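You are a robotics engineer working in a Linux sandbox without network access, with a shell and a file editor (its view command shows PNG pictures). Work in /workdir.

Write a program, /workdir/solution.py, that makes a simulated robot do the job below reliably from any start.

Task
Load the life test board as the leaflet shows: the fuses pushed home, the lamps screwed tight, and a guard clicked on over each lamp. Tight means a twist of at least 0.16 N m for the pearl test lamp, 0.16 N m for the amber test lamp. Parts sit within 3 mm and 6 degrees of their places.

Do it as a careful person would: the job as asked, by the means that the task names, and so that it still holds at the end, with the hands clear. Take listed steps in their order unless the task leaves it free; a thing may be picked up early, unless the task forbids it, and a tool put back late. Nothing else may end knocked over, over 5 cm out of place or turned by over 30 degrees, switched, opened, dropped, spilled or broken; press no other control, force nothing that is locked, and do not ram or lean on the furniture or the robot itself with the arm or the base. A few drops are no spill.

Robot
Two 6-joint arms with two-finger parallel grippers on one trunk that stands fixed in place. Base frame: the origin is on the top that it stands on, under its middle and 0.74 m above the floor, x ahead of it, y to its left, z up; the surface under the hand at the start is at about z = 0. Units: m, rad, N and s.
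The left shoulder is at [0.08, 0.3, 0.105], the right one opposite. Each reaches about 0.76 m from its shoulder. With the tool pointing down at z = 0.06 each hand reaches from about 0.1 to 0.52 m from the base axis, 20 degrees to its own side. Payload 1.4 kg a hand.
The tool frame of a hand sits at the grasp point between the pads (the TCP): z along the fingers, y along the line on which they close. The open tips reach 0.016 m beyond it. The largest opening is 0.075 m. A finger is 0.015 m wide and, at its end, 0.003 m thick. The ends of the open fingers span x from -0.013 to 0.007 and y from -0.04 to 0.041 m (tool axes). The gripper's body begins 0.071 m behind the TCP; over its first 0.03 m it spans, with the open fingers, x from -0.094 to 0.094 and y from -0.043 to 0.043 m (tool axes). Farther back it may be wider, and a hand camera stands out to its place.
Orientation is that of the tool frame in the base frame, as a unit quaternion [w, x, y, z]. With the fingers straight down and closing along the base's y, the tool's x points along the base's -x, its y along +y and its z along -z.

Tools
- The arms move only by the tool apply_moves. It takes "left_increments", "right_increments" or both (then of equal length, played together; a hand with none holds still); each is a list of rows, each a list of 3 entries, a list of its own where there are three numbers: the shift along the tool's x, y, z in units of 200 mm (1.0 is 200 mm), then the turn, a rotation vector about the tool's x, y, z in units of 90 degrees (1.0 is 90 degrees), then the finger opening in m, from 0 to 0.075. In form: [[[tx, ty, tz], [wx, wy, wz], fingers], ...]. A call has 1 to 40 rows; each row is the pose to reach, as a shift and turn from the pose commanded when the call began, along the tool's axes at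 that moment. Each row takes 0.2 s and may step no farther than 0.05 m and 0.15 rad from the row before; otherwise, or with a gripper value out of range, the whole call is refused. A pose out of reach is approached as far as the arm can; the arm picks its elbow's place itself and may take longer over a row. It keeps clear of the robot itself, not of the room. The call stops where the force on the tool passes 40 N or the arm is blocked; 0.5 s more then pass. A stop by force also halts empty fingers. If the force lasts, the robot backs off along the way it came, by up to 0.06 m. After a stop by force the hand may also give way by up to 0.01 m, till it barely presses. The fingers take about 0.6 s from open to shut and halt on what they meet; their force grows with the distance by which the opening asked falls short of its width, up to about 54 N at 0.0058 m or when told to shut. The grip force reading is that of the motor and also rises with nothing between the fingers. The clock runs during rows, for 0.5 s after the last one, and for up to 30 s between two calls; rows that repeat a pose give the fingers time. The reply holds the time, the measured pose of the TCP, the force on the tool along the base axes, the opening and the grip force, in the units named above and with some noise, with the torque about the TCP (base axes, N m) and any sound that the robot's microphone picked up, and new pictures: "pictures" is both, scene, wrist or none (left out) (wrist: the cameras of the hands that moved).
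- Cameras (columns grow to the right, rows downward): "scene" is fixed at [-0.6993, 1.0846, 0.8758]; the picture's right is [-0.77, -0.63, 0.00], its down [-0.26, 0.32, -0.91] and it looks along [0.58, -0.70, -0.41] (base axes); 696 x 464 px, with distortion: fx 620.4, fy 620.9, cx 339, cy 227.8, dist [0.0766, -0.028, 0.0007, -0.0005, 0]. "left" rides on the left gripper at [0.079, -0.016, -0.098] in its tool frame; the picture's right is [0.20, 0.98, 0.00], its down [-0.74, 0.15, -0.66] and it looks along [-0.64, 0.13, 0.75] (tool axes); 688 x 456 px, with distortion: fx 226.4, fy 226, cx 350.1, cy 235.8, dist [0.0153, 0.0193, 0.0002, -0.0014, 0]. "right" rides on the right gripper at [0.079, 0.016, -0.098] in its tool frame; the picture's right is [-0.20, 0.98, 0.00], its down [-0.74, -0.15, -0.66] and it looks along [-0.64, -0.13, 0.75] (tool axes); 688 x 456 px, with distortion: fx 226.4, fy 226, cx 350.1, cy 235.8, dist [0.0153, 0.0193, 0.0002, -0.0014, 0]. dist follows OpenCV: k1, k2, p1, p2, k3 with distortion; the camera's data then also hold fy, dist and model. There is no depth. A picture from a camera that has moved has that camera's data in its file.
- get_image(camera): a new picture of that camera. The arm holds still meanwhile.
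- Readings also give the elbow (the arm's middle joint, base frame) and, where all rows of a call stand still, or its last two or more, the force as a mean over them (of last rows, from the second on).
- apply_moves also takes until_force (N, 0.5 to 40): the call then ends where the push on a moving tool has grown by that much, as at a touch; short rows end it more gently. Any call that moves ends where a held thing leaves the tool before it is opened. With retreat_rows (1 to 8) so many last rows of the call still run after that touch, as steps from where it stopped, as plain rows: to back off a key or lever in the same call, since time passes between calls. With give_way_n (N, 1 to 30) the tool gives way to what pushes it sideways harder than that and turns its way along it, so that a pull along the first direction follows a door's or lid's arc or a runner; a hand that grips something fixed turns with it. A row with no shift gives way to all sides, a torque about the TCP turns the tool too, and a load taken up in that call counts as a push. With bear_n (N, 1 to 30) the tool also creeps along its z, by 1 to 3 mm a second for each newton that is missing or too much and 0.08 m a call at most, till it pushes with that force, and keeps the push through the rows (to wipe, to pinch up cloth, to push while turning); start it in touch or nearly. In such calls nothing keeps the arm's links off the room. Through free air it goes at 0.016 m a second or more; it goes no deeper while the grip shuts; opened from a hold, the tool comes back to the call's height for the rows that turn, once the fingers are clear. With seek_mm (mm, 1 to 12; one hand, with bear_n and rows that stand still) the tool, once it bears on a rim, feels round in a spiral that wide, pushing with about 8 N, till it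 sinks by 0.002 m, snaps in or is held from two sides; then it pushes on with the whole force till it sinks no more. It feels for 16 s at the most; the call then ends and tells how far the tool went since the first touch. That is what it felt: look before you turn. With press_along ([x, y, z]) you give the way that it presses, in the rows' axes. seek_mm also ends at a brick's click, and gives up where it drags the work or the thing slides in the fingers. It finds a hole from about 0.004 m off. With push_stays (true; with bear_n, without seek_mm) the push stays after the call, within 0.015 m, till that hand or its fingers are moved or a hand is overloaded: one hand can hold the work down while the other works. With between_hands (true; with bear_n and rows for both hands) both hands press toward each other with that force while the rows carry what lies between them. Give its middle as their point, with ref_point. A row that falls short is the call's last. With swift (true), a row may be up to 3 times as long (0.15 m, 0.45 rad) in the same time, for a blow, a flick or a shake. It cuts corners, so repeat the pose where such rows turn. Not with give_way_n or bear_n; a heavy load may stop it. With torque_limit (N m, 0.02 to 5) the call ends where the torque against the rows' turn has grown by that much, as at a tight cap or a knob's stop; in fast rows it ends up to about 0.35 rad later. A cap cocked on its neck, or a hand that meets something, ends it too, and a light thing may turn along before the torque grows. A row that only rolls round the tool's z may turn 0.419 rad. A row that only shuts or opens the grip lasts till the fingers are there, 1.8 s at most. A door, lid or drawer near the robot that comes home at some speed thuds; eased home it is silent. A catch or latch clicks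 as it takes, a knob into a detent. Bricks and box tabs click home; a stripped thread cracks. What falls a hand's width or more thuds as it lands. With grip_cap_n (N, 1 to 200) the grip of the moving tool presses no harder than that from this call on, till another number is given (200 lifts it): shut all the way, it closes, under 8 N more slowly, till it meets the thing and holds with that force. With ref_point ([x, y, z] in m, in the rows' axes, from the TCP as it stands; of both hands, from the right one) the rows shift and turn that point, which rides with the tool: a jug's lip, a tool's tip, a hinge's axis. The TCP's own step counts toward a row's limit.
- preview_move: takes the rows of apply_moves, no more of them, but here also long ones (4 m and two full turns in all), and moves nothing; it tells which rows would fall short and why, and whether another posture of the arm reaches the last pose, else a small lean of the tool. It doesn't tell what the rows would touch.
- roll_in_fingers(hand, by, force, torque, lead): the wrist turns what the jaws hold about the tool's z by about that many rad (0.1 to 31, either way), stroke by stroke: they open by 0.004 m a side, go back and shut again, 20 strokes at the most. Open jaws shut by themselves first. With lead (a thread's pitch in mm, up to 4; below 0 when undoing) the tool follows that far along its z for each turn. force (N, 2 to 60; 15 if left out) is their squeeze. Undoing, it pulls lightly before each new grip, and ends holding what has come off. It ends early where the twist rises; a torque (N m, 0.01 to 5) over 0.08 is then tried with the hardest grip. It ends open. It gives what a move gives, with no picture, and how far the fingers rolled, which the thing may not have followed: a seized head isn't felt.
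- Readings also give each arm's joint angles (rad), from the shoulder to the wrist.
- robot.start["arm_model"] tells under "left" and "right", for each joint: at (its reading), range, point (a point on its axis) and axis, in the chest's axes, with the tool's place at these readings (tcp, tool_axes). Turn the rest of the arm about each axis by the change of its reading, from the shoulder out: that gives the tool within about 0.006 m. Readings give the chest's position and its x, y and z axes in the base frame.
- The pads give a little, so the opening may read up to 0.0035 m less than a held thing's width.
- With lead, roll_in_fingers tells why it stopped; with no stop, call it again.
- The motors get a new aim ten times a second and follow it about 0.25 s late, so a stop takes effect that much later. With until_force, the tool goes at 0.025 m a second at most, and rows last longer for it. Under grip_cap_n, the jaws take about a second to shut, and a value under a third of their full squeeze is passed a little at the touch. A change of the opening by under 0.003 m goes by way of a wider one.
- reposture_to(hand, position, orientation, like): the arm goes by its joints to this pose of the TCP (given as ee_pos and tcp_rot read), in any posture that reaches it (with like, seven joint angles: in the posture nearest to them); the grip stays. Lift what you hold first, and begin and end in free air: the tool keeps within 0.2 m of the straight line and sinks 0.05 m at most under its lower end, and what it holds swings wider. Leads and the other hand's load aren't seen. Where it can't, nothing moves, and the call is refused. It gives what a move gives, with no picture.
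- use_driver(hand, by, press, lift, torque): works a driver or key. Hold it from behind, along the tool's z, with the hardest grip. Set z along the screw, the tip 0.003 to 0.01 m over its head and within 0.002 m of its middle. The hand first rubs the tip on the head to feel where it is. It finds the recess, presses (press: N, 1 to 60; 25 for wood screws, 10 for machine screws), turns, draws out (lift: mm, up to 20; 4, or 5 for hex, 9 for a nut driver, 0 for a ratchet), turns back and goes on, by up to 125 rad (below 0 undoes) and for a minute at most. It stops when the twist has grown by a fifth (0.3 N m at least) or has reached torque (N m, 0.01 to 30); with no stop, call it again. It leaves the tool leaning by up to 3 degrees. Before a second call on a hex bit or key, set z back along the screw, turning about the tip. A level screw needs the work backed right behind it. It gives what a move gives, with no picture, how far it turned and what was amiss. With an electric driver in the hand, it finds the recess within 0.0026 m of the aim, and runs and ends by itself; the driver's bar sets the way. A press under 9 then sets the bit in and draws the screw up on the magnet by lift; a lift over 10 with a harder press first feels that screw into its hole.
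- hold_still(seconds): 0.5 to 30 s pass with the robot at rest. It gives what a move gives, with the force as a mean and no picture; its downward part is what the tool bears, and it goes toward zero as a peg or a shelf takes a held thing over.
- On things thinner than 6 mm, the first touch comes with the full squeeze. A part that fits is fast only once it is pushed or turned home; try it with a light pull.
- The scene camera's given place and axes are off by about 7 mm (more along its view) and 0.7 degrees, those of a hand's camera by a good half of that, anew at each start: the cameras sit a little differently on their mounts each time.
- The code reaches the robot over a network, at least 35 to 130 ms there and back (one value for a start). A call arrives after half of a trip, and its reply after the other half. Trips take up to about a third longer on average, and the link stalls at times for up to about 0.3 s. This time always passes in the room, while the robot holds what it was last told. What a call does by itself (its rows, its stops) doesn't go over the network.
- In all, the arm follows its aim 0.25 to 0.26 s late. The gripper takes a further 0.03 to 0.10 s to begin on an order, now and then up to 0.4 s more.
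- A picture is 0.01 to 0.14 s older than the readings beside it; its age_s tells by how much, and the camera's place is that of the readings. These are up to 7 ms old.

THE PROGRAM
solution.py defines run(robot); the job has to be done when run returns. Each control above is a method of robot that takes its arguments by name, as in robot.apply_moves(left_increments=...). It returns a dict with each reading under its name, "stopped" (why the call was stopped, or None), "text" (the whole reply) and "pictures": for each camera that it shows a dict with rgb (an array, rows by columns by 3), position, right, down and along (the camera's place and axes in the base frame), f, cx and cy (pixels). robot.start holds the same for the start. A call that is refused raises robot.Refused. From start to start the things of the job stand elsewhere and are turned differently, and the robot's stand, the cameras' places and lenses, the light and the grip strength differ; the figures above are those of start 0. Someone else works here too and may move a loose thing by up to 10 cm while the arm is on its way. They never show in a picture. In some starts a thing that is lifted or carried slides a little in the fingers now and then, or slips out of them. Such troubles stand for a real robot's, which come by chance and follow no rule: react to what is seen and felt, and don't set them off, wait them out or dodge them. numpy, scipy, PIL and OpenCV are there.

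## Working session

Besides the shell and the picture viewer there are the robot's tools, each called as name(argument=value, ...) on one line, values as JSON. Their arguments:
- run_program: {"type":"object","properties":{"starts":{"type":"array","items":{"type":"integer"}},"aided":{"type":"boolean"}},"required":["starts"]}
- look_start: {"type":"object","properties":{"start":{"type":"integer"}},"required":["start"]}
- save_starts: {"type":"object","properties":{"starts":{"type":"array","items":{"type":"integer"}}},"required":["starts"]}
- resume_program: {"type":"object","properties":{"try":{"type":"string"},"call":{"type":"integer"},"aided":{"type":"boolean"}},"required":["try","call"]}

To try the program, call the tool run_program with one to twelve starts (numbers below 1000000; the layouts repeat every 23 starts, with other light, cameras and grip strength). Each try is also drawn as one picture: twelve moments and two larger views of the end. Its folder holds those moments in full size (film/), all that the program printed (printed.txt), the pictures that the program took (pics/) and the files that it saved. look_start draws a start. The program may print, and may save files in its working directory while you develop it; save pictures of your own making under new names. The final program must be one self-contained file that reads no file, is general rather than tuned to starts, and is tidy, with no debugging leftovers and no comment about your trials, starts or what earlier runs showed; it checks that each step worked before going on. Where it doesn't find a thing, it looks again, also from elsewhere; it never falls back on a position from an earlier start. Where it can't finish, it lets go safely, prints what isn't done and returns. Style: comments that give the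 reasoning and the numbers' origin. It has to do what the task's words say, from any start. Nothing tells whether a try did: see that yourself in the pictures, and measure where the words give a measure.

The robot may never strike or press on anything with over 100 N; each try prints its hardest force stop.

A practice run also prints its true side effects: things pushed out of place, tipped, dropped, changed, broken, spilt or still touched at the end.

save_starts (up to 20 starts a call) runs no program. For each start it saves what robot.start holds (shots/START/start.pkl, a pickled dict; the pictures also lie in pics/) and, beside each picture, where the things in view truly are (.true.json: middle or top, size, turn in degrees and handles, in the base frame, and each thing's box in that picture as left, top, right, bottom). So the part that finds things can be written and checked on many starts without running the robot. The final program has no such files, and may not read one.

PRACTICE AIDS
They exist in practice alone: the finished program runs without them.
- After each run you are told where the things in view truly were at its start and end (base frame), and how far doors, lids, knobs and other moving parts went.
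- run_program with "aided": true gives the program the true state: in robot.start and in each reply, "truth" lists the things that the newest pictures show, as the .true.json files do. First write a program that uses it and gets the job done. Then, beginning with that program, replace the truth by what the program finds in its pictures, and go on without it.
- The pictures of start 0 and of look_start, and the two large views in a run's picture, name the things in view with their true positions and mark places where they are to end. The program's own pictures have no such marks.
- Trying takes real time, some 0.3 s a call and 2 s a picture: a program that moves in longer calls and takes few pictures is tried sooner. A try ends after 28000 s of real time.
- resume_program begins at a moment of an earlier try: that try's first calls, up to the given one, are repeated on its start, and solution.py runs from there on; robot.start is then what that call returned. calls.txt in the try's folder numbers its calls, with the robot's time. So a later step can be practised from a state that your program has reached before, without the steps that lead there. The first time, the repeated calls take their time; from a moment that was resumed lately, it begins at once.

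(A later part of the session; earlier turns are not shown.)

```bash
cd /workdir && cat src/f_plan.py src/g_bench.py
```

```text
# ---------------------------------------------------------------- keeping clear

# The gripper as balls (x, y, z, radius in mm, tool frame), a finger's y counted from its pad.
# Body and camera are drawn some 5 mm too large, for what is known less well away from the fingers.
FINGER_BALLS = np.array([[4, 2, 14, 2], [-3, 2, 14, 2], [-10, 2, 7, 2], [4, 3, 0, 3], [-6, 3, 0, 3], [-16, 2, 0, 2],
                         [3, 4, -14, 4], [-12, 4, -14, 4], [-27, 3, -14, 3], [0, 7, -30, 8], [-20, 7, -30, 8],
                         [-38, 5, -30, 7], [-5, 13, -52, 15], [-30, 12, -52, 15], [-52, 10, -54, 13],
                         [-10, 12, -80, 18], [-44, 12, -80, 18], [-72, 10, -80, 16]]) / 1000
BODY_BALLS = np.array([[x, y, -90, 25] for x in (-8, -44, -76) for y in (-24, 24)]
                      + [[-44, 0, -130, 40], [-44, 0, -175, 42], [85, 0, -108, 32], [40, 0, -125, 22]]) / 1000
FAR_ENOUGH = 0.025     # more clearance than this is not looked for
LEAST_MARGIN = 0.025   # rad that a joint keeps from its end, to be led past its friction


def gripper_balls(opening):
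    finger = FINGER_BALLS + [0, opening / 2, 0, 0]
    return np.vstack([finger, finger * [1, -1, 1, 1], BODY_BALLS])


def rod(a, b, radius):
    z = unit(b - a)
    x = unit(np.cross([0.01, 1, 0.02], z))
    return solid(pose(np.c_[x, np.cross(z, x), z], a), 0, norm(b - a), radius=radius)


class Space:
    """What one arm has to keep clear of, and ways through it."""

    def __init__(self, arm, solids):
        self.arm, self.solids = arm, solids

    def distance(self, points, radii):
        """From balls to the nearest solid, up to FAR_ENOUGH."""
        distance = np.full(len(points), FAR_ENOUGH)
        low, reach = points[:, 2] - radii, radii + FAR_ENOUGH
        for T, half, radius in self.solids:
            size = np.abs(T[:3, :3]) @ half + radius
            near = np.flatnonzero(low < T[2, 3] + size[2] + FAR_ENOUGH)
            near = near[np.abs(points[near, 1] - T[1, 3]) < size[1] + reach[near]]
            beyond = np.maximum(np.abs((points[near] - T[:3, 3]) @ T[:3, :3]) - half, 0)
            distance[near] = np.minimum(distance[near], norm(beyond) - radius - radii[near])
        return distance

    def clearance(self, q, balls):
        """The least distance from balls that ride with the tool to the solids, bench and upper arm."""
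        points, radii = apply(self.arm.calibration.tool(q), balls[:, :3]), balls[:, 3]
        flat = self.distance(points.reshape(-1, 3), np.broadcast_to(radii, points.shape[:-1]).ravel())
        corners = apply(self.arm.calibration.base(), self.arm.chain.corners(q))
        shoulder, upper = corners[..., :1, :], corners[..., 1:2, :] - corners[..., :1, :]
        along = np.clip(((points - shoulder) * upper).sum(-1) / (upper ** 2).sum(-1), 0, 1)
        own = norm(points - shoulder - along[..., None] * upper) - 0.035
        return np.minimum(flat.reshape(points.shape[:-1]), np.minimum(points[..., 2], own) - radii).min(-1)

    def cost(self, q, balls):
        """How awkward each of a stack of short paths is; infinite where it cannot be run."""
        margin = self.arm.chain.margin(q).min(-1)
        cost = np.full(margin.shape, np.inf)
        able = margin > LEAST_MARGIN
        if able.any():
            clearance = self.clearance(q[able], balls).min(-1)
            tight = (np.maximum(0.012 - clearance, 0) / 0.005) ** 2 + np.maximum(0.1 - margin[able], 0) / 0.1
            cost[able] = np.where(clearance > 0.002, tight, np.inf)
        return cost

    def way_out(self, tools, length=0.055):
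        """Joint angles that draw the open hand back from grasps, along its fingers."""
        return self.arm.joints_leaning(tools[..., None, :, :] @ shift(0, 0, -np.linspace(0, length, 5)))

    def access(self, tools, opening, rise):
        """The cost of each grasp: the open hand comes or goes, and the shut one rises or sinks."""
        lift = self.arm.joints(shift(0, 0, np.linspace(0, rise + 0.003, 3)) @ tools[..., None, :, :])
        cost = self.cost(lift, gripper_balls(opening - 0.012))
        for barred in self.arm.barred:
            cost[norm((lift[..., 0, :] - barred) * [0.5, 1, 1, 1, 0.5, 0.3]) < 0.15] = np.inf
        able = np.isfinite(cost)
        if able.any():
            cost[able] += self.cost(self.way_out(tools[able]), gripper_balls(opening))
        # A near hand is stiffer and surer, and so is a wrist near the middle of its range.
        far = norm((tools[..., :3, 3] - self.arm.foot)[..., :2])
        # The robot may balk where the gripper's body comes within 0.16 m of the shoulder.
        folded = np.maximum(0.16 - norm(apply(tools, [0.02, 0, -0.1]) - self.arm.foot - 0.1 * UP), 0)
        return cost + (far / 0.35) ** 2 + 0.3 * lift[..., 0, 5] ** 2 + lift[..., 0, 4] ** 2 + folded / 0.02

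    def admits(self, tool, rise):
        """Ask the robot about a grasp; one that it will not take is barred from now on."""
        postures = np.vstack([self.arm.joints(shift(0, 0, np.array([0, rise])) @ tool), self.way_out(tool)[2::2]])
        admitted = self.arm.admits(postures)
        if not admitted:
            note("   BARRED", postures[0])  #D
            self.arm.barred.append(postures[0])
        return admitted

    def waypoints(self, q, anchor):
        """Postures above and beside one, each with the lowest point of the load at some height."""
        tool = self.arm.calibration.tool(q)
        low = apply(tool, anchor)
        radial = (low - self.arm.foot) * [1, 1, 0]
        out, aside = unit(radial), np.cross(UP, unit(radial))
        sideways = [0 * out, 0.04 * out, -0.04 * out, 0.05 * aside, -0.05 * aside, 0.3 * out - radial]
        heights = [z for z in (low[2] + 0.025, low[2] + 0.06, 0.12, 0.145, 0.175) if low[2] < z < 0.2] or [low[2]]
        tools = np.array([shift(x, y, z - low[2]) @ tool for x, y, _ in sideways for z in heights])
        q = self.arm.joints_leaning(tools, anchor, 45 * DEG)
        return q[self.arm.chain.margin(q) > LEAST_MARGIN]

    def route(self, start, goal, balls):
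        """Postures that lead from start to goal in straight joint moves, or None.

        A leg costs its length, and more the closer it passes things. Only the legs of the route
        that looks cheapest are examined, till that route is known throughout.
        """
        ahead = balls[(balls[:, 2] + balls[:, 3]).argmax(), :3] * [1, 0, 1]
        nodes = np.vstack([start, goal, self.waypoints(start, ahead), self.waypoints(goal, ahead)])
        lengths = norm((nodes[:, None] - nodes) * [0.35, 0.3, 0.3, 0.2, 0.2, 0.1])    # about m
        costs, known = 10 * lengths + 0.7, np.zeros(lengths.shape, bool)
        least = min(0.005, self.clearance(nodes[:2], balls).min() - 0.001)
        legs = [(0, 1)]
        while legs:
            runs = [np.linspace(nodes[i], nodes[j], int(lengths[i, j] / 0.012) + 2) for i, j in legs]
            q, cuts = np.vstack(runs), np.cumsum([len(run) for run in runs])[:-1]
            gaps = np.where(self.arm.chain.margin(q) > -0.05, self.clearance(q, balls), -1)
            for (i, j), gap in zip(legs, np.split(gaps, cuts)):
                closeness = (((FAR_ENOUGH - gap) / 0.012) ** 2).mean() * lengths[i, j] / 0.012
                costs[i, j] = costs[j, i] = costs[i, j] + closeness if gap.min() > least else np.inf
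                known[i, j] = known[j, i] = True
            total, before = dijkstra(costs, indices=0, return_predecessors=True)
            if np.isinf(total[1]):
                return None
            path = [1]
            while path[0] != 0:
                path.insert(0, before[path[0]])
            legs = [(i, j) for i, j in zip(path, path[1:]) if not known[i, j]]
            if legs and not known[0, 2]:
                legs = [(i, j) for i in (0, 1) for j in range(2, len(nodes))]
        return nodes[path[1:]]


# ---------------------------------------------------------------- what is known of the bench

# Looks round the bench: azimuth from the arm's foot, distance, and roll (degrees, towards the arm's
# own side). The first five cover all that is within reach, around the gripper's blind sector.
FIRST_LOOKS = ((50, 0.17, -100), (30, 0.2, 25), (20, 0.17, 0), (-50, 0.17, 25), (-60, 0.26, 25))
MORE_LOOKS = ((60, 0.17, 50), (50, 0.17, -50), (0, 0.26, 0), (-60, 0.26, -75), (-60, 0.17, 100))
PARKING = (75, 0.2, 0)


class Bench:
    """Finds board and parts, and keeps both arms calibrated against the board."""

    def __init__(self, robot):
        readings = dict(robot.start)
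        self.arms = [Arm(robot, hand, readings) for hand in HANDS]
        self.board = None
        self.parts = []
        self.homes = {}       # the middle of each kind's parts as they were laid out
        self.racks = []       # solids of the fuse strip and the lamp block
        self.bare_mat = []    # places with room for a guard

    def seat(self, kind, station):
        return self.board @ shift(kind.SEAT[0], STATION_Y[station], kind.SEAT[1])

    def part_at(self, kind, station):
        return next((part for part in self.parts if isinstance(part, kind) and part.station == station), None)

    def is_done(self, kind, station):
        part = self.part_at(kind, station)
        return part is not None and part.done

    def stations_with(self, kind):
        return {part.station for part in self.parts if isinstance(part, kind)} - {None}

    def loose(self, kind):
        """The parts that are neither on the board nor in a hand."""
        held = [arm.held for arm in self.arms]
        return [part for part in self.parts if isinstance(part, kind) and part.station is None and part not in held]

    def is_complete(self, kind):
        return sum(isinstance(part, kind) for part in self.parts) == len(kind.COLOURS)

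    def space(self, arm, without=None):
        """The room of one arm while the other is parked."""
        # The arms' own feet, and the camera pole with its foot between them.
        solids = [solid(shift(*each.foot), 0, 0.105, radius=0.045) for each in self.arms]
        pole = (self.arms[0].foot + self.arms[1].foot) / 2 - [arm.chain.foot[0], 0, 0]
        solids += [solid(shift(*pole), 0, 0.03, radius=0.055), solid(shift(*pole), 0, 0.6, radius=0.035)]
        other = self.arms[arm is self.arms[0]]
        corners = apply(other.calibration.base(), other.chain.corners(self.lookout(other, *PARKING)))
        solids += [rod(a, b, 0.07) for a, b in zip(corners, corners[1:])]
        if self.board is not None:
            solids.append(solid(self.board, 0, BOARD_TOP, *BOARD_HALF))
            for y in STATION_Y:
                solids.append(solid(self.board @ shift(BASE_X, y, 0), 0, BASE_TOP, BASE_HALF, BASE_HALF))
                solids.append(solid(self.board @ shift(HOLDER_X, y, 0), 0, HOLDER_TOP, 0.018, 0.018))
        for part in self.parts:
            if part is not without and part is not arm.held:
                solids += part.solids()
        return Space(arm, solids + self.racks)

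    # -- calibration

    def learn_mount(self, arm, picture):
        """The fingers are in every picture; they tell where the camera sits on the hand."""
        calibration = arm.calibration

        def fit_with(place, spread):
            starts = np.zeros((1, 6)) if calibration.finger_views else 0.004 * np.vstack([np.eye(3, 6), -np.eye(3, 6)])
            fit = max((Fit(picture, lambda eye: finger_edges(arm.hand, picture.opening), place, spread,
                           (4, 3, 2) if calibration.finger_views else (12, 8, 5, 3, 2), start, 0 * picture.hidden)
                       for start in starts), key=lambda f: f.score)
            note("   fingers", arm.hand, fit.count, round(fit.share, 2), fit.x[:3] * 1e3)  #D
            return fit if fit.share > 0.6 else None

        if calibration.learn(lambda x: inv(calibration.mount(x)), fit_with):
            calibration.finger_views += 1

    def learn_pose(self, arm, picture, found=None):
        """Calibrate the arm against the board; found is a fit of it from a search of the picture."""
        calibration = arm.calibration
        arm.orient(picture)
        covered, hidden = [self.stations_with(kind) for kind in KINDS], picture.hidden.copy()
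        for part in self.parts:
            if part is arm.held:
                part.cover(picture, hidden, arm.tool @ arm.hold)
            elif part.station is not None:
                part.cover(picture, hidden, part.pose)

        def fit_with(place, spread):
            sure = calibration.board_views >= 6
            start = difference(found.pose, place(np.zeros(6))) if found else None
            fit = Fit(picture, lambda eye: board_edges(eye, *covered), place, spread,
                      (5, 4, 3, 2) if sure or found else (10, 8, 5, 3, 2), start, hidden)
            self.last = fit.count, round(fit.share, 2)  #D
            return fit if fit.count >= 30 and fit.share > (0.5 if sure else 0.6) else None

        before = calibration.tool(picture.q, picture.heading)  #D
        if calibration.learn(lambda x: inv(calibration.tool(picture.q, picture.heading, x) @ calibration.mount(x))
                             @ self.board, fit_with):
            calibration.board_views += 1
        arm.orient(picture)
        d = difference(calibration.tool(picture.q, picture.heading), before)  #D
        note("   board", arm.hand, self.last, d[:3] * 1e3, d[3:] / DEG)  #D

    def look(self, arm):
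        picture = arm.picture()
        self.learn_pose(arm, picture)
        keep("look", dict(hand=arm.hand, pose=picture.pose, tool=arm.tool, opening=arm.opening, board=self.board, held=arm.held and (arm.held.name, arm.held.colour, arm.hold), parts=[(p.name, p.colour, p.pose, p.station) for p in self.parts]))  #D
        return picture

    def calibrate(self, arm, pictures):
        """Begin with the picture that shows most of the board; that one also fixes the frame."""
        for picture in pictures[:max(0, 4 - arm.calibration.finger_views)]:
            self.learn_mount(arm, picture)
        first = None
        if not arm.calibration.board_views:
            fits = []
            for picture in pictures:
                arm.orient(picture)
                fit = find_board(picture)
                if fit and fit.share > 0.7 and fit.count > 100:
                    fits.append((fit, picture))
            if not fits:
                return
            fit, first = max(fits, key=lambda pair: pair[0].score)
            if self.board is None:
                # Level the board about the camera, whose place is better known than its lean.
                seen = first.pose @ fit.pose
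                level = turn("z", yaw_of(seen))
                x, y, _ = first.pose[:3, 3] - apply(level, inv(fit.pose)[:3, 3])
                self.board = shift(x, y, 0) @ level
            self.learn_pose(arm, first, fit)
        for picture in sorted(pictures, key=lambda p: norm(p.pose[:3, 3] - self.board[:3, 3])):
            if picture is not first:
                self.learn_pose(arm, picture)

    # -- the loose parts

    def is_on_board(self, point):
        return (np.abs(apply(inv(self.board), point)[:2]) < BOARD_HALF).all()

    def take_stock(self, pictures, kind):
        """Bring the loose parts of a kind up to date: someone may have moved them."""
        seen = [part for picture in pictures for part in find_parts(picture, kind)
                if not self.is_on_board(part.grip_point)]
        if seen and kind not in self.homes:
            places, evidence = np.array([part.grip_point for part in seen]), np.array([part.evidence for part in seen])
            together = max((evidence * (norm(places - place) < kind.RANGE) for place in places), key=sum)
            self.homes[kind] = together @ places / together.sum()
        known, confirmed = self.loose(kind), []
        for sight in sorted(seen, key=lambda part: -part.quality):
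            if norm(sight.grip_point - self.homes[kind]) > kind.RANGE:
                continue
            part = next((part for part in known + confirmed if part.colour == sight.colour
                         and norm(part.grip_point - sight.grip_point) < 0.025), sight)
            if part not in confirmed:
                confirmed.append(part)
                if sight.quality > 0.3 * part.quality:
                    part.pose, part.quality = sight.pose, sight.quality
            if part is not sight:
                part.evidence += sight.evidence
        unseen = [part for part in known if part not in confirmed
                  and not any(part.is_gone(picture) for picture in pictures)]
        self.parts = [part for part in self.parts if part not in known]
        # There are no more parts than the board takes; the best attested ones count.
        for part in sorted(confirmed + unseen, key=lambda part: -min(part.evidence, 1 if part in confirmed else 0.4)):
            if sum(other.colour == part.colour for other in self.parts) < kind.COLOURS.count(part.colour):
                self.parts.append(part)
                if part not in known:
                    self.racks += part.rack()
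        for part in self.parts:  #D
            if isinstance(part, kind) and part in confirmed and part not in known: note("   NEW", part, part.pose[:2, 3] * 1e3, round(part.evidence, 2))  #D
        for part in known:  #D
            if part not in self.parts: note("   GONE", part, part.pose[:2, 3] * 1e3, round(part.evidence, 2), part in unseen)  #D

    def locate(self, part, picture, height_spread=0.0015):
        """Measure a standing part from close by; tells whether it is there."""
        fit = part.fit(picture, part.pose, [0.005, 0.005, height_spread, 0.01, 0.01, 0.1], (10, 6, 4, 3, 2),
                       picture.hidden_between)
        note("   locate", part, fit.count, round(fit.share, 2), fit.x[:3] * 1e3, fit.x[3:] / DEG, truth(self, part, picture.pose @ fit.pose))  #D
        shown = fit.count >= part.FEWEST_POINTS and fit.share > 0.55
        if shown:
            part.pose = part.upright(picture.pose @ fit.pose)
        return shown

    def measure_hold(self, arm, picture):
        """Measure how the part lies in the hand; tells whether it is there.

        Between the pads it can only slide along them or swing about the line on which they close.
        """
        part, camera = arm.held, inv(arm.calibration.mount())
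        centre = apply(arm.taken, part.GRIP_Z * UP)

        def fit_with(spread, reaches, start=None):
            return Fit(picture, lambda eye: part.edges(eye, True), lambda x: camera @ about(centre, twist(x)) @ arm.taken,
                       spread, reaches, start, picture.hidden_between)

        fit = fit_with([0.001, 0.0005, 0.001, 0.02, 0.03, 0.015], (5, 3, 2))
        if fit.share < 0.8:
            slid = max((fit_with([0.006, 0.0007, 0.006, 0.04, 0.25, 0.03], (10, 7, 4, 3, 2), [x, 0, z, 0, swing, 0])
                        for x, z in ((0, 0), (0, 0.007), (0.006, 0.003), (-0.006, 0.003))
                        for swing in (0, 0.2, -0.2)), key=lambda f: f.score)
            note("   slid?", fit.count, round(fit.share, 2), round(fit.score, 1), "|", slid.count, round(slid.share, 2), round(slid.score, 1))  #D
            if slid.score > fit.score + 0.15 * slid.count and slid.share > 0.55:
                fit, arm.taken = slid, inv(camera) @ slid.pose
        note("   hold", part, fit.count, round(fit.share, 2), fit.x[:3] * 1e3, fit.x[3:] / DEG, truth(self, part, picture.pose @ fit.pose))  #D
        shown = fit.count >= 10 and fit.share > 0.55
        if shown:
            arm.hold = inv(camera) @ fit.pose
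        return shown

    def map_mat(self, pictures, cell=0.005):
        """The mat is bare where some picture shows it, for 0.05 m all round."""
        bare = 0
        for picture in pictures:
            places, rgb, seen = top_view(picture, 0, cell)
            bare = bare | (seen & is_colour(rgb, "green") & (norm(places - picture.pose[:3, 3]) < 0.55))
        bare = cv2.morphologyEx(bare.astype(np.uint8), cv2.MORPH_CLOSE, np.ones((3, 3), np.uint8))   # guards' rings
        room = cv2.distanceTransform(bare, cv2.DIST_L2, 5) * cell
        self.bare_mat = places[::6, ::6][room[::6, ::6] > 0.05]

    # -- looking round

    def lookout(self, arm, azimuth, distance, roll):
        """A posture 0.2 m up: clear above all parts, whatever the arm's error."""
        above = shift(*arm.chain.foot) @ turn("z", arm.side * azimuth * DEG) @ shift(distance, 0, 0.2)
        q = arm.chain.solve(above @ turn("y", -12 * DEG) @ DOWN)
        return q + [0, 0, 0, 0, 0, -arm.side * roll * DEG]

    def rise(self, arm):
        """Straight up from wherever the hand is, to the height of the lookouts."""
        tool = arm.tool
        if tool[2, 3] < 0.18:
            heights = np.linspace(0, 0.2 - tool[2, 3], 4)[1:]
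            arm.follow(arm.joints_leaning(shift(0, 0, heights) @ tool, most=45 * DEG))

    def park(self, arm):
        parking = self.lookout(arm, *PARKING)
        if np.abs(arm.q - parking).max() > 0.1:
            self.rise(arm)
            arm.follow([parking])

    def look_round(self, arm, looks):
        self.park(self.arms[arm is self.arms[0]])
        self.rise(arm)
        pictures = []
        for look in looks:
            arm.follow([self.lookout(arm, *look)], fingers=WIDE_OPEN)
            pictures.append(arm.picture())
        self.calibrate(arm, pictures)
        for picture in pictures:
            arm.orient(picture)
        return pictures

    def survey(self):
        """Look round with both hands, and from other places too if something is missing."""
        pictures = []
        for looks in (FIRST_LOOKS, MORE_LOOKS):
            for arm in self.arms:
                pictures += self.look_round(arm, looks)
            if all(arm.calibration.board_views for arm in self.arms) or (looks is MORE_LOOKS and self.board is not None):
                self.map_mat(pictures)
                for kind in KINDS:
                    self.take_stock(pictures, kind)
                if all(self.is_complete(kind) for kind in KINDS):
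                    return
```

```bash
cd /workdir && cat src/h_job.py src/d_parts.py
```

```text
# ---------------------------------------------------------------- who takes what

RELAY_COST = 8.0     # of setting a part down on the way, in the units of Space.access


class Spot:
    """Where a part stands or is to stand: its pose, the lift that frees it, the station if it is one."""

    def __init__(self, T, rise, station=None):
        self.pose, self.rise, self.station = T, rise, station


def grasp_costs(space, part, spot):
    """The part's grasps (tilts by yaws), and what each costs with the part at the spot."""
    grasps = part.grasp(part.YAWS, part.TILTS[:, None])
    openings = np.array([part.opening(grasp) for grasp in grasps[0]])
    costs = np.zeros(grasps.shape[:2]) + (part.TILTS[:, None] / 0.6) ** 2
    for opening in set(openings):
        costs[:, openings == opening] += space.access(spot.pose @ grasps[:, openings == opening], opening, spot.rise)
    return costs


def best_leg(part, take, put):
    """The cheapest (cost, arm, grasp) between two spots, given each arm's grasp costs at both."""
    legs = []
    for arm in take:
        total = take[arm] + (put[arm].min(1, keepdims=True) if part.ROUND else put[arm])
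        i, j = np.unravel_index(total.argmin(), total.shape)
        legs.append((total[i, j], arm, part.grasp(part.YAWS[j], part.TILTS[i])))
    return min(legs, key=lambda leg: leg[0])


def relay_spots(bench, kind, station):
    """Guards can wait on the mat; fuses and lamps stand only in a free place of the board."""
    if kind is not Guard:
        return [Spot(bench.seat(kind, other), kind.SEAT_RISE, other) for other in range(len(STATION_Y))
                if other != station and bench.part_at(kind, other) is None]
    middle = (bench.arms[0].foot + bench.arms[1].foot) / 2 + [0.15, 0, 0]
    places = sorted(bench.bare_mat, key=lambda place: norm((place - middle) * [1, 2, 0]))
    space = bench.space(bench.arms[0])
    return [Spot(shift(*place), kind.FREE_RISE) for place in places
            if space.distance(place[None] + 0.01 * UP, np.array([0.03]))[0] >= FAR_ENOUGH][:12]


def plan_transfer(bench, kind, station, parts):
    """The next leg (arm, part, grasp, spot) of the cheapest way to bring one of the parts to the station.

    It counts in what the other parts will cost, so that none is left for a station out of its reach.
    """
    def costs(part, spot):
        return {arm: grasp_costs(bench.space(arm, part), part, spot) for arm in bench.arms}

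    def seat(number):
        return Spot(bench.seat(kind, number), kind.SEAT_RISE, number)

    sample = kind(kind.COLOURS[station], None)
    takes, puts = [costs(part, part) for part in parts], [costs(part, seat(station)) for part in parts]
    others = [costs(sample, seat(other)) for other, colour in enumerate(kind.COLOURS)
              if colour == sample.colour and other != station and not bench.is_done(kind, other)]
    later = np.array([[min(best_leg(sample, take, put)[0], 2.5 * RELAY_COST) for put in others] for take in takes])
    extras = []
    for i, part in enumerate(parts):
        rest = np.delete(later, i, 0)
        extras.append(0.8 * rest[linear_sum_assignment(rest)].sum() + 3 * part.mishaps - RELAY_COST * part.waiting)
    plans = []
    for part, take, put, extra in zip(parts, takes, puts, extras):
        cost, arm, grasp = best_leg(part, take, put)
        plans.append((cost + extra, cost, arm, part, grasp, seat(station)))
    if min(plans, key=lambda plan: plan[0])[1] > RELAY_COST + 6:
        for spot in relay_spots(bench, kind, station):
            between = costs(sample, spot)
            for part, take, put, extra in zip(parts, takes, puts, extras):
                cost, arm, grasp = best_leg(part, take, between)
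                cost += best_leg(part, between, put)[0] + RELAY_COST
                plans.append((cost + extra, cost, arm, part, grasp, spot))
    _, cost, arm, part, grasp, spot = min(plans, key=lambda plan: plan[0])
    if np.isinf(cost):
        raise Mishap(f"no hand can bring a {part} to station {station + 1}")
    note("PLAN", station + 1, arm.hand, part, part.pose[:2, 3] * 1e3, "yaw %d tilt %d" % (round(yaw_of(grasp) / DEG), round(180 - tilt_of(grasp) / DEG)), "to", spot.station, spot.pose[:2, 3] * 1e3, "cost %.1f" % cost)  #D
    return arm, part, grasp, spot


def plan_strokes(bench, lamp):
    """The arm that can turn a lamp farthest with upright fingers, and the yaws of that stroke."""
    yaws = np.arange(270, -271, -7.5) * DEG      # a right-hand thread goes in clockwise
    strokes = []
    for arm in bench.arms:
        low = shift(0, 0, -lamp.THREAD) @ bench.seat(Lamp, lamp.station)
        able = bench.space(arm, lamp).access(low @ lamp.grasp(yaws, 0), lamp.opening(None), lamp.THREAD) < 6
        runs = np.split(np.arange(len(yaws)), np.flatnonzero(np.diff(able)) + 1)
        strokes += [(arm, yaws[run]) for run in runs if able[run[0]] and len(run) > 3]
    if not strokes:
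        raise Mishap(f"no hand can turn the lamp at station {lamp.station + 1}")
    return max(strokes, key=lambda stroke: len(stroke[1]))


# ---------------------------------------------------------------- the parts
# A part's frame lies at its foot, with z up its axis. Sizes are fitted to close-up pictures.
# For keeping clear, a body is a few solids: boxes (pose, half sizes) rounded off by a radius.

DOWN = turn("y", np.pi)    # fingers straight down, closing along y, the camera on the robot's side


def solid(T, z_low, z_high, half_x=0.0, half_y=0.0, radius=0.0):
    return T @ shift(0, 0, (z_low + z_high) / 2), np.array([half_x, half_y, (z_high - z_low) / 2]), radius


class Part:
    """Each kind of part states:

    name, and COLOURS at stations 1 to 5 as the leaflet shows them;
    REST_Z, the height of its foot where it is laid out, and FREE_RISE, the lift that frees it there;
    RANGE, how far it may stand from the middle of its fellows, even after being moved by 0.1 m;
    SEAT, its foot's x and z on the board, and SEAT_RISE, the lift that frees it there;
    GRIP_Z, the height at which it is held, and NIP, the tool's x and z of that point;
    YAWS and TILTS of the tool about that point, and BALLS (z, radius) that enclose it in the hand.
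    """

    YAWS = np.arange(-180, 180, 15) * DEG
    ROUND = True       # so that it may stand turned any way
    SQUEEZE = 40       # N
    SNAPS = True       # it clicks home, and is not screwed in

    def __init__(self, colour, T):
        self.colour, self.pose = colour, T
        self.rise = self.FREE_RISE
        self.station = None      # the station that it stands on
        self.done = False
        self.waiting = False     # set down on the way to its station
        self.mishaps = 0
        self.quality = 0.0       # of the sighting that gave its pose
        self.evidence = 0.0      # of all sightings

    def __str__(self):
        return f"{self.colour} {self.name}"

    @property
    def grip_point(self):
        return apply(self.pose, self.GRIP_Z * UP)

    def grasp(self, yaw, tilt):
        """The tool's pose in the part's frame."""
        return shift(0, 0, self.GRIP_Z) @ turn("z", yaw) @ turn("y", -tilt) @ DOWN @ shift(-self.NIP[0], 0, -self.NIP[1])

    def fit(self, picture, T, spread, reaches, hidden=None):
        """Fit the part as it stands near the pose T."""
        local = inv(picture.pose) @ T
        return Fit(picture, lambda eye: self.edges(eye, False), lambda x: local @ about(self.GRIP_Z * UP, twist(x)),
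                   spread, reaches, hidden=hidden)

    def upright(self, T):
        """The pose of a standing part that has its grip point where T has it."""
        return shift(*apply(T, self.GRIP_Z * UP) - self.GRIP_Z * UP) @ turn("z", 0 if self.ROUND else yaw_of(T))

    def cover(self, picture, mask, T):
        """Mark in a mask what the part hides at the pose T."""
        local = inv(picture.pose) @ T
        picture.cover(mask, apply(local, self.edges(inv(local)[:3, 3], True)[:, :3]), 2)

    def is_shown(self, picture, fit):
        """Whether a fit is this part: most of its outline is there, and its colour within."""
        edges = fit.edges[fit.visible]
        if fit.count < self.FEWEST_POINTS or fit.share < 0.55:
            return False
        within = picture.pixels(apply(fit.pose, self.within(edges)))
        return is_colour(picture.sample(within), self.colour).mean() > 0.4

    def is_gone(self, picture):
        """Whether a picture shows the part's place well, and next to none of its colour there."""
        local = inv(picture.pose) @ self.pose
        points = apply(local, self.within(self.edges(inv(local)[:3, 3], False)))
        within = picture.pixels(points)
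        if norm(local[:3, 3]) > 0.35 or points[:, 2].min() < 0.02 or picture.free(within).mean() < 0.5:
            return False
        return is_colour(picture.sample(within[picture.free(within)]), self.colour).mean() < 0.1

    def within(self, edges):
        """Points well inside the outline."""
        return (edges[:, :3] + self.GRIP_Z * UP) / 2

    def rack(self):
        """Solids for the piece of its rack around the part."""
        return []


class Fuse(Part):
    name, COLOURS = "fuse", ("red", "blue", "red", "red", "blue")
    REST_Z, FREE_RISE, RANGE = 0.005, 0.020, 0.22
    SEAT, SEAT_RISE = (BASE_X, BASE_TOP - 0.012), 0.015      # its pins are 12 mm long
    GRIP_Z, NIP = 0.027, (-0.002, 0.007)
    YAWS, TILTS = np.array([0, 90, -90, 180]) * DEG, np.array([0, 10, 20, -10]) * DEG
    BALLS = ((0.009, 0.011), (0.024, 0.017))
    FEWEST_POINTS, ROUND = 16, False
    CATCH, PUSH = 0.008, 18

    def width(self, grasp):
        return 0.030 if abs(grasp[1, 1]) > 0.7 else 0.014

    def opening(self, grasp):
        """Lengthwise, the fingers have to go down the 18 mm gaps between the fuses."""
        return 0.041 if abs(grasp[1, 1]) > 0.7 else 0.032

    def solids(self):
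        return [solid(self.pose, 0, 0.036, 0.007, 0.015)]

    def rack(self):
        return [solid(self.pose, 0, 0.009, 0.015, 0.024)]

    def edges(self, eye, bare):
        """The body is a box with rounded edges."""
        colour, rounding = REDDISH if self.colour == "red" else BLUISH, 0.0016
        centre, half, axes = 0.0246 * UP, np.array([0.0067, 0.0148, 0.0122]) - rounding, np.eye(3)
        edges = []
        for i, count in enumerate((4, 7, 6)):
            for s, t in ((1, 1), (1, -1), (-1, 1), (-1, -1)):
                a, b = s * axes[i - 1], t * axes[i - 2]
                points = centre + (a + b + np.linspace(-0.8, 0.8, count)[:, None] * axes[i]) * half
                edges.append(crease_edge(eye, points, axes[i], a, b, colour))
        edges = np.vstack(edges)
        normal = unit(np.cross(edges[:, 3:6], eye - edges[:, :3]))
        edges[:, 6:9] = normal * np.sign((normal * edges[:, 6:9]).sum(1))[:, None]
        edges[:, :3] += rounding * edges[:, 6:9]
        return edges

    @classmethod
    def guesses(cls, picture, cell=0.003):
        places, rgb, seen = top_view(picture, cls.REST_Z + 0.025, cell)
        for colour in ("red", "blue"):
            score = cv2.GaussianBlur((seen & is_colour(rgb, colour)).astype(np.float32), None, 0.009 / cell)
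            for _, i, j in peaks(score, 7, 9, 0.3):
                at = shift(*places[i, j, :2], cls.REST_Z)
                yield colour, [at @ turn("z", yaw * DEG) for yaw in (0, 25, -25, 55, -55, 90)]


class Lamp(Part):
    name, COLOURS = "lamp", ("pearl", "amber", "pearl", "pearl", "amber")
    REST_Z, FREE_RISE, RANGE = 0.005, 0.026, 0.25
    SEAT, SEAT_RISE = (HOLDER_X, HOLDER_TOP - 0.0173), 0.021    # where it meets the thread
    GRIP_Z, NIP = 0.064, (-0.002, 0.002)                        # the bulb's middle
    THREAD, LEAD = 0.009, 0.0036 / (2 * np.pi)                 # how far it screws in, and per rad
    TILTS = np.arange(0, 41, 8) * DEG
    BALLS = ((0.011, 0.014), (0.035, 0.016), (0.064, 0.0245))
    FEWEST_POINTS, SQUEEZE = 18, 25
    CATCH, SNAPS = 0.008, False

    def width(self, grasp):
        return 0.049

    def opening(self, grasp):
        return 0.068

    def solids(self):
        return [solid(self.pose, 0.012, 0.05, radius=0.015), solid(self.pose, 0.06, 0.064, radius=0.0245)]

    def rack(self):
        return [solid(self.pose, 0, 0.018, 0.05, 0.05)]

    def edges(self, eye, bare):
        """Glass and metal are lighter or darker than what lies behind them, as the light falls."""
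        centre, radius = self.GRIP_Z * UP, 0.0241
        neck = ((0.0129, 0.008), (0.0129, 0.028), (0.0152, 0.038), (0.0202, 0.050))[0 if bare else 2:]
        edges = [cone_edge(eye, low, high, ANY_STEP, 4) for low, high in zip(neck, neck[1:])]
        if bare:
            edges.append(rim_edge(eye, 0.0127, 0.0078, -1, 1, ANY_STEP, 24))
        edges = np.vstack(edges)
        behind_bulb = norm(np.cross(unit(edges[:, :3] - eye), centre - eye)) < radius
        bulb = ball_edge(eye, centre, radius, ANY_STEP, 40)
        return np.vstack([edges[~behind_bulb], bulb[bulb[:, 8] > -0.45]])

    @classmethod
    def guesses(cls, picture, cell=0.004):
        places, rgb, seen = top_view(picture, cls.REST_Z + cls.GRIP_Z, cell)
        for colour in ("pearl", "amber"):
            mask = (seen & is_colour(rgb, colour)).astype(np.float32)
            score = cv2.GaussianBlur(mask, None, 0.012 / cell) - 0.7 * cv2.GaussianBlur(mask, None, 0.035 / cell)
            for _, i, j in peaks(score, 14, 10, 0.33):
                at = shift(*places[i, j, :2], cls.REST_Z)
                away = unit(places[i, j] - picture.pose[:3, 3]) * [1, 1, 0]
                yield colour, [shift(*s * away) @ at for s in (0, 0.02, -0.02)]


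class Guard(Part):
    name, COLOURS = "guard", ("black",) * 5
    REST_Z, FREE_RISE, RANGE = 0.0, 0.010, 0.40
    SEAT, SEAT_RISE = (HOLDER_X, BOARD_TOP), 0.093      # its ring has to pass the bulb's top
    GRIP_Z, NIP = 0.108, (0.0015, 0.012)                # the fingertips hold the knob, clear of its flange
    TILTS = np.array([0, 10, 18, 24, 30, 36, 42]) * DEG
    BALLS = ((0.016, 0.033), (0.045, 0.031), (0.072, 0.030))
    FEWEST_POINTS, SQUEEZE = 30, 25
    CATCH, PUSH = 0.008, 10

    def __str__(self):
        return self.name

    def width(self, grasp):
        return 0.018

    def opening(self, grasp):
        return 0.044

    def solids(self):
        return [solid(self.pose, 0.01, 0.07, radius=0.030), solid(self.pose, 0.09, 0.105, radius=0.012)]

    def edges(self, eye, bare):
        """Only the black ring and knob count; the wires mirror the mat."""
        return np.vstack([rim_edge(eye, 0.0291, 0, -1, 1, DARK, 32), rim_edge(eye, 0.0291, 0.0112, 1, 1, DARK, 32),
                          rim_edge(eye, 0.0261, 0, -1, -1, DARK, 24), rim_edge(eye, 0.0261, 0.0112, 1, -1, DARK, 24),
                          rim_edge(eye, 0.0118, 0.0942, -1, 1, DARK, 20), rim_edge(eye, 0.0088, 0.1136, 1, 1, DARK, 20),
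                          cone_edge(eye, (0.0291, 0), (0.0291, 0.0112), DARK, 2),
                          cone_edge(eye, (0.0088, 0.105), (0.0088, 0.1136), DARK, 3)])

    def cover(self, picture, mask, T):
        """A cage hides next to nothing."""

    def within(self, edges):
        on_ring = edges[:, 2:3] < 0.05
        return np.where(on_ring, unit(edges[:, :3] * [1, 1, 0]) * 0.0276 + 0.0056 * UP, 0.103 * UP)

    @classmethod
    def guesses(cls, picture, cell=0.003):
        places, rgb, seen = top_view(picture, 0.006, cell)
        radius = norm(np.moveaxis(np.mgrid[-16:17, -16:17], 0, -1)) * cell
        ring, around = np.abs(radius - 0.028) < 0.004, (radius < 0.018) | (np.abs(radius - 0.043) < 0.005)
        black = (seen & is_colour(rgb, "black")).astype(np.float32)
        score = cv2.filter2D(black, -1, ring / ring.sum() - around / around.sum())
        for _, i, j in peaks(score, 10, 12, 0.2):
            yield "black", [shift(*places[i, j, :2], cls.REST_Z)]


KINDS = (Fuse, Lamp, Guard)    # in the leaflet's order


def find_parts(picture, kind):
    """The parts of a kind that a picture shows standing as they were laid out."""
    found = []
    for colour, guesses in kind.guesses(picture):
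        part, fits = kind(colour, None), []
        for guess in guesses:
            fits.append(part.fit(picture, guess, [0.015, 0.015, 0.0015, 0.01, 0.01, 0.4], (9, 6, 4, 3, 2)))
            if fits[-1].share > 0.85:
                break
        fit = max(fits, key=lambda f: f.score)
        if part.is_shown(picture, fit):
            part.pose = part.upright(picture.pose @ fit.pose)
            part.evidence = fit.share ** 2 * fit.count / len(fit.edges)
            part.quality = part.evidence / norm(fit.pose[:3, 3]) ** 2
            found.append(part)
    return found
```

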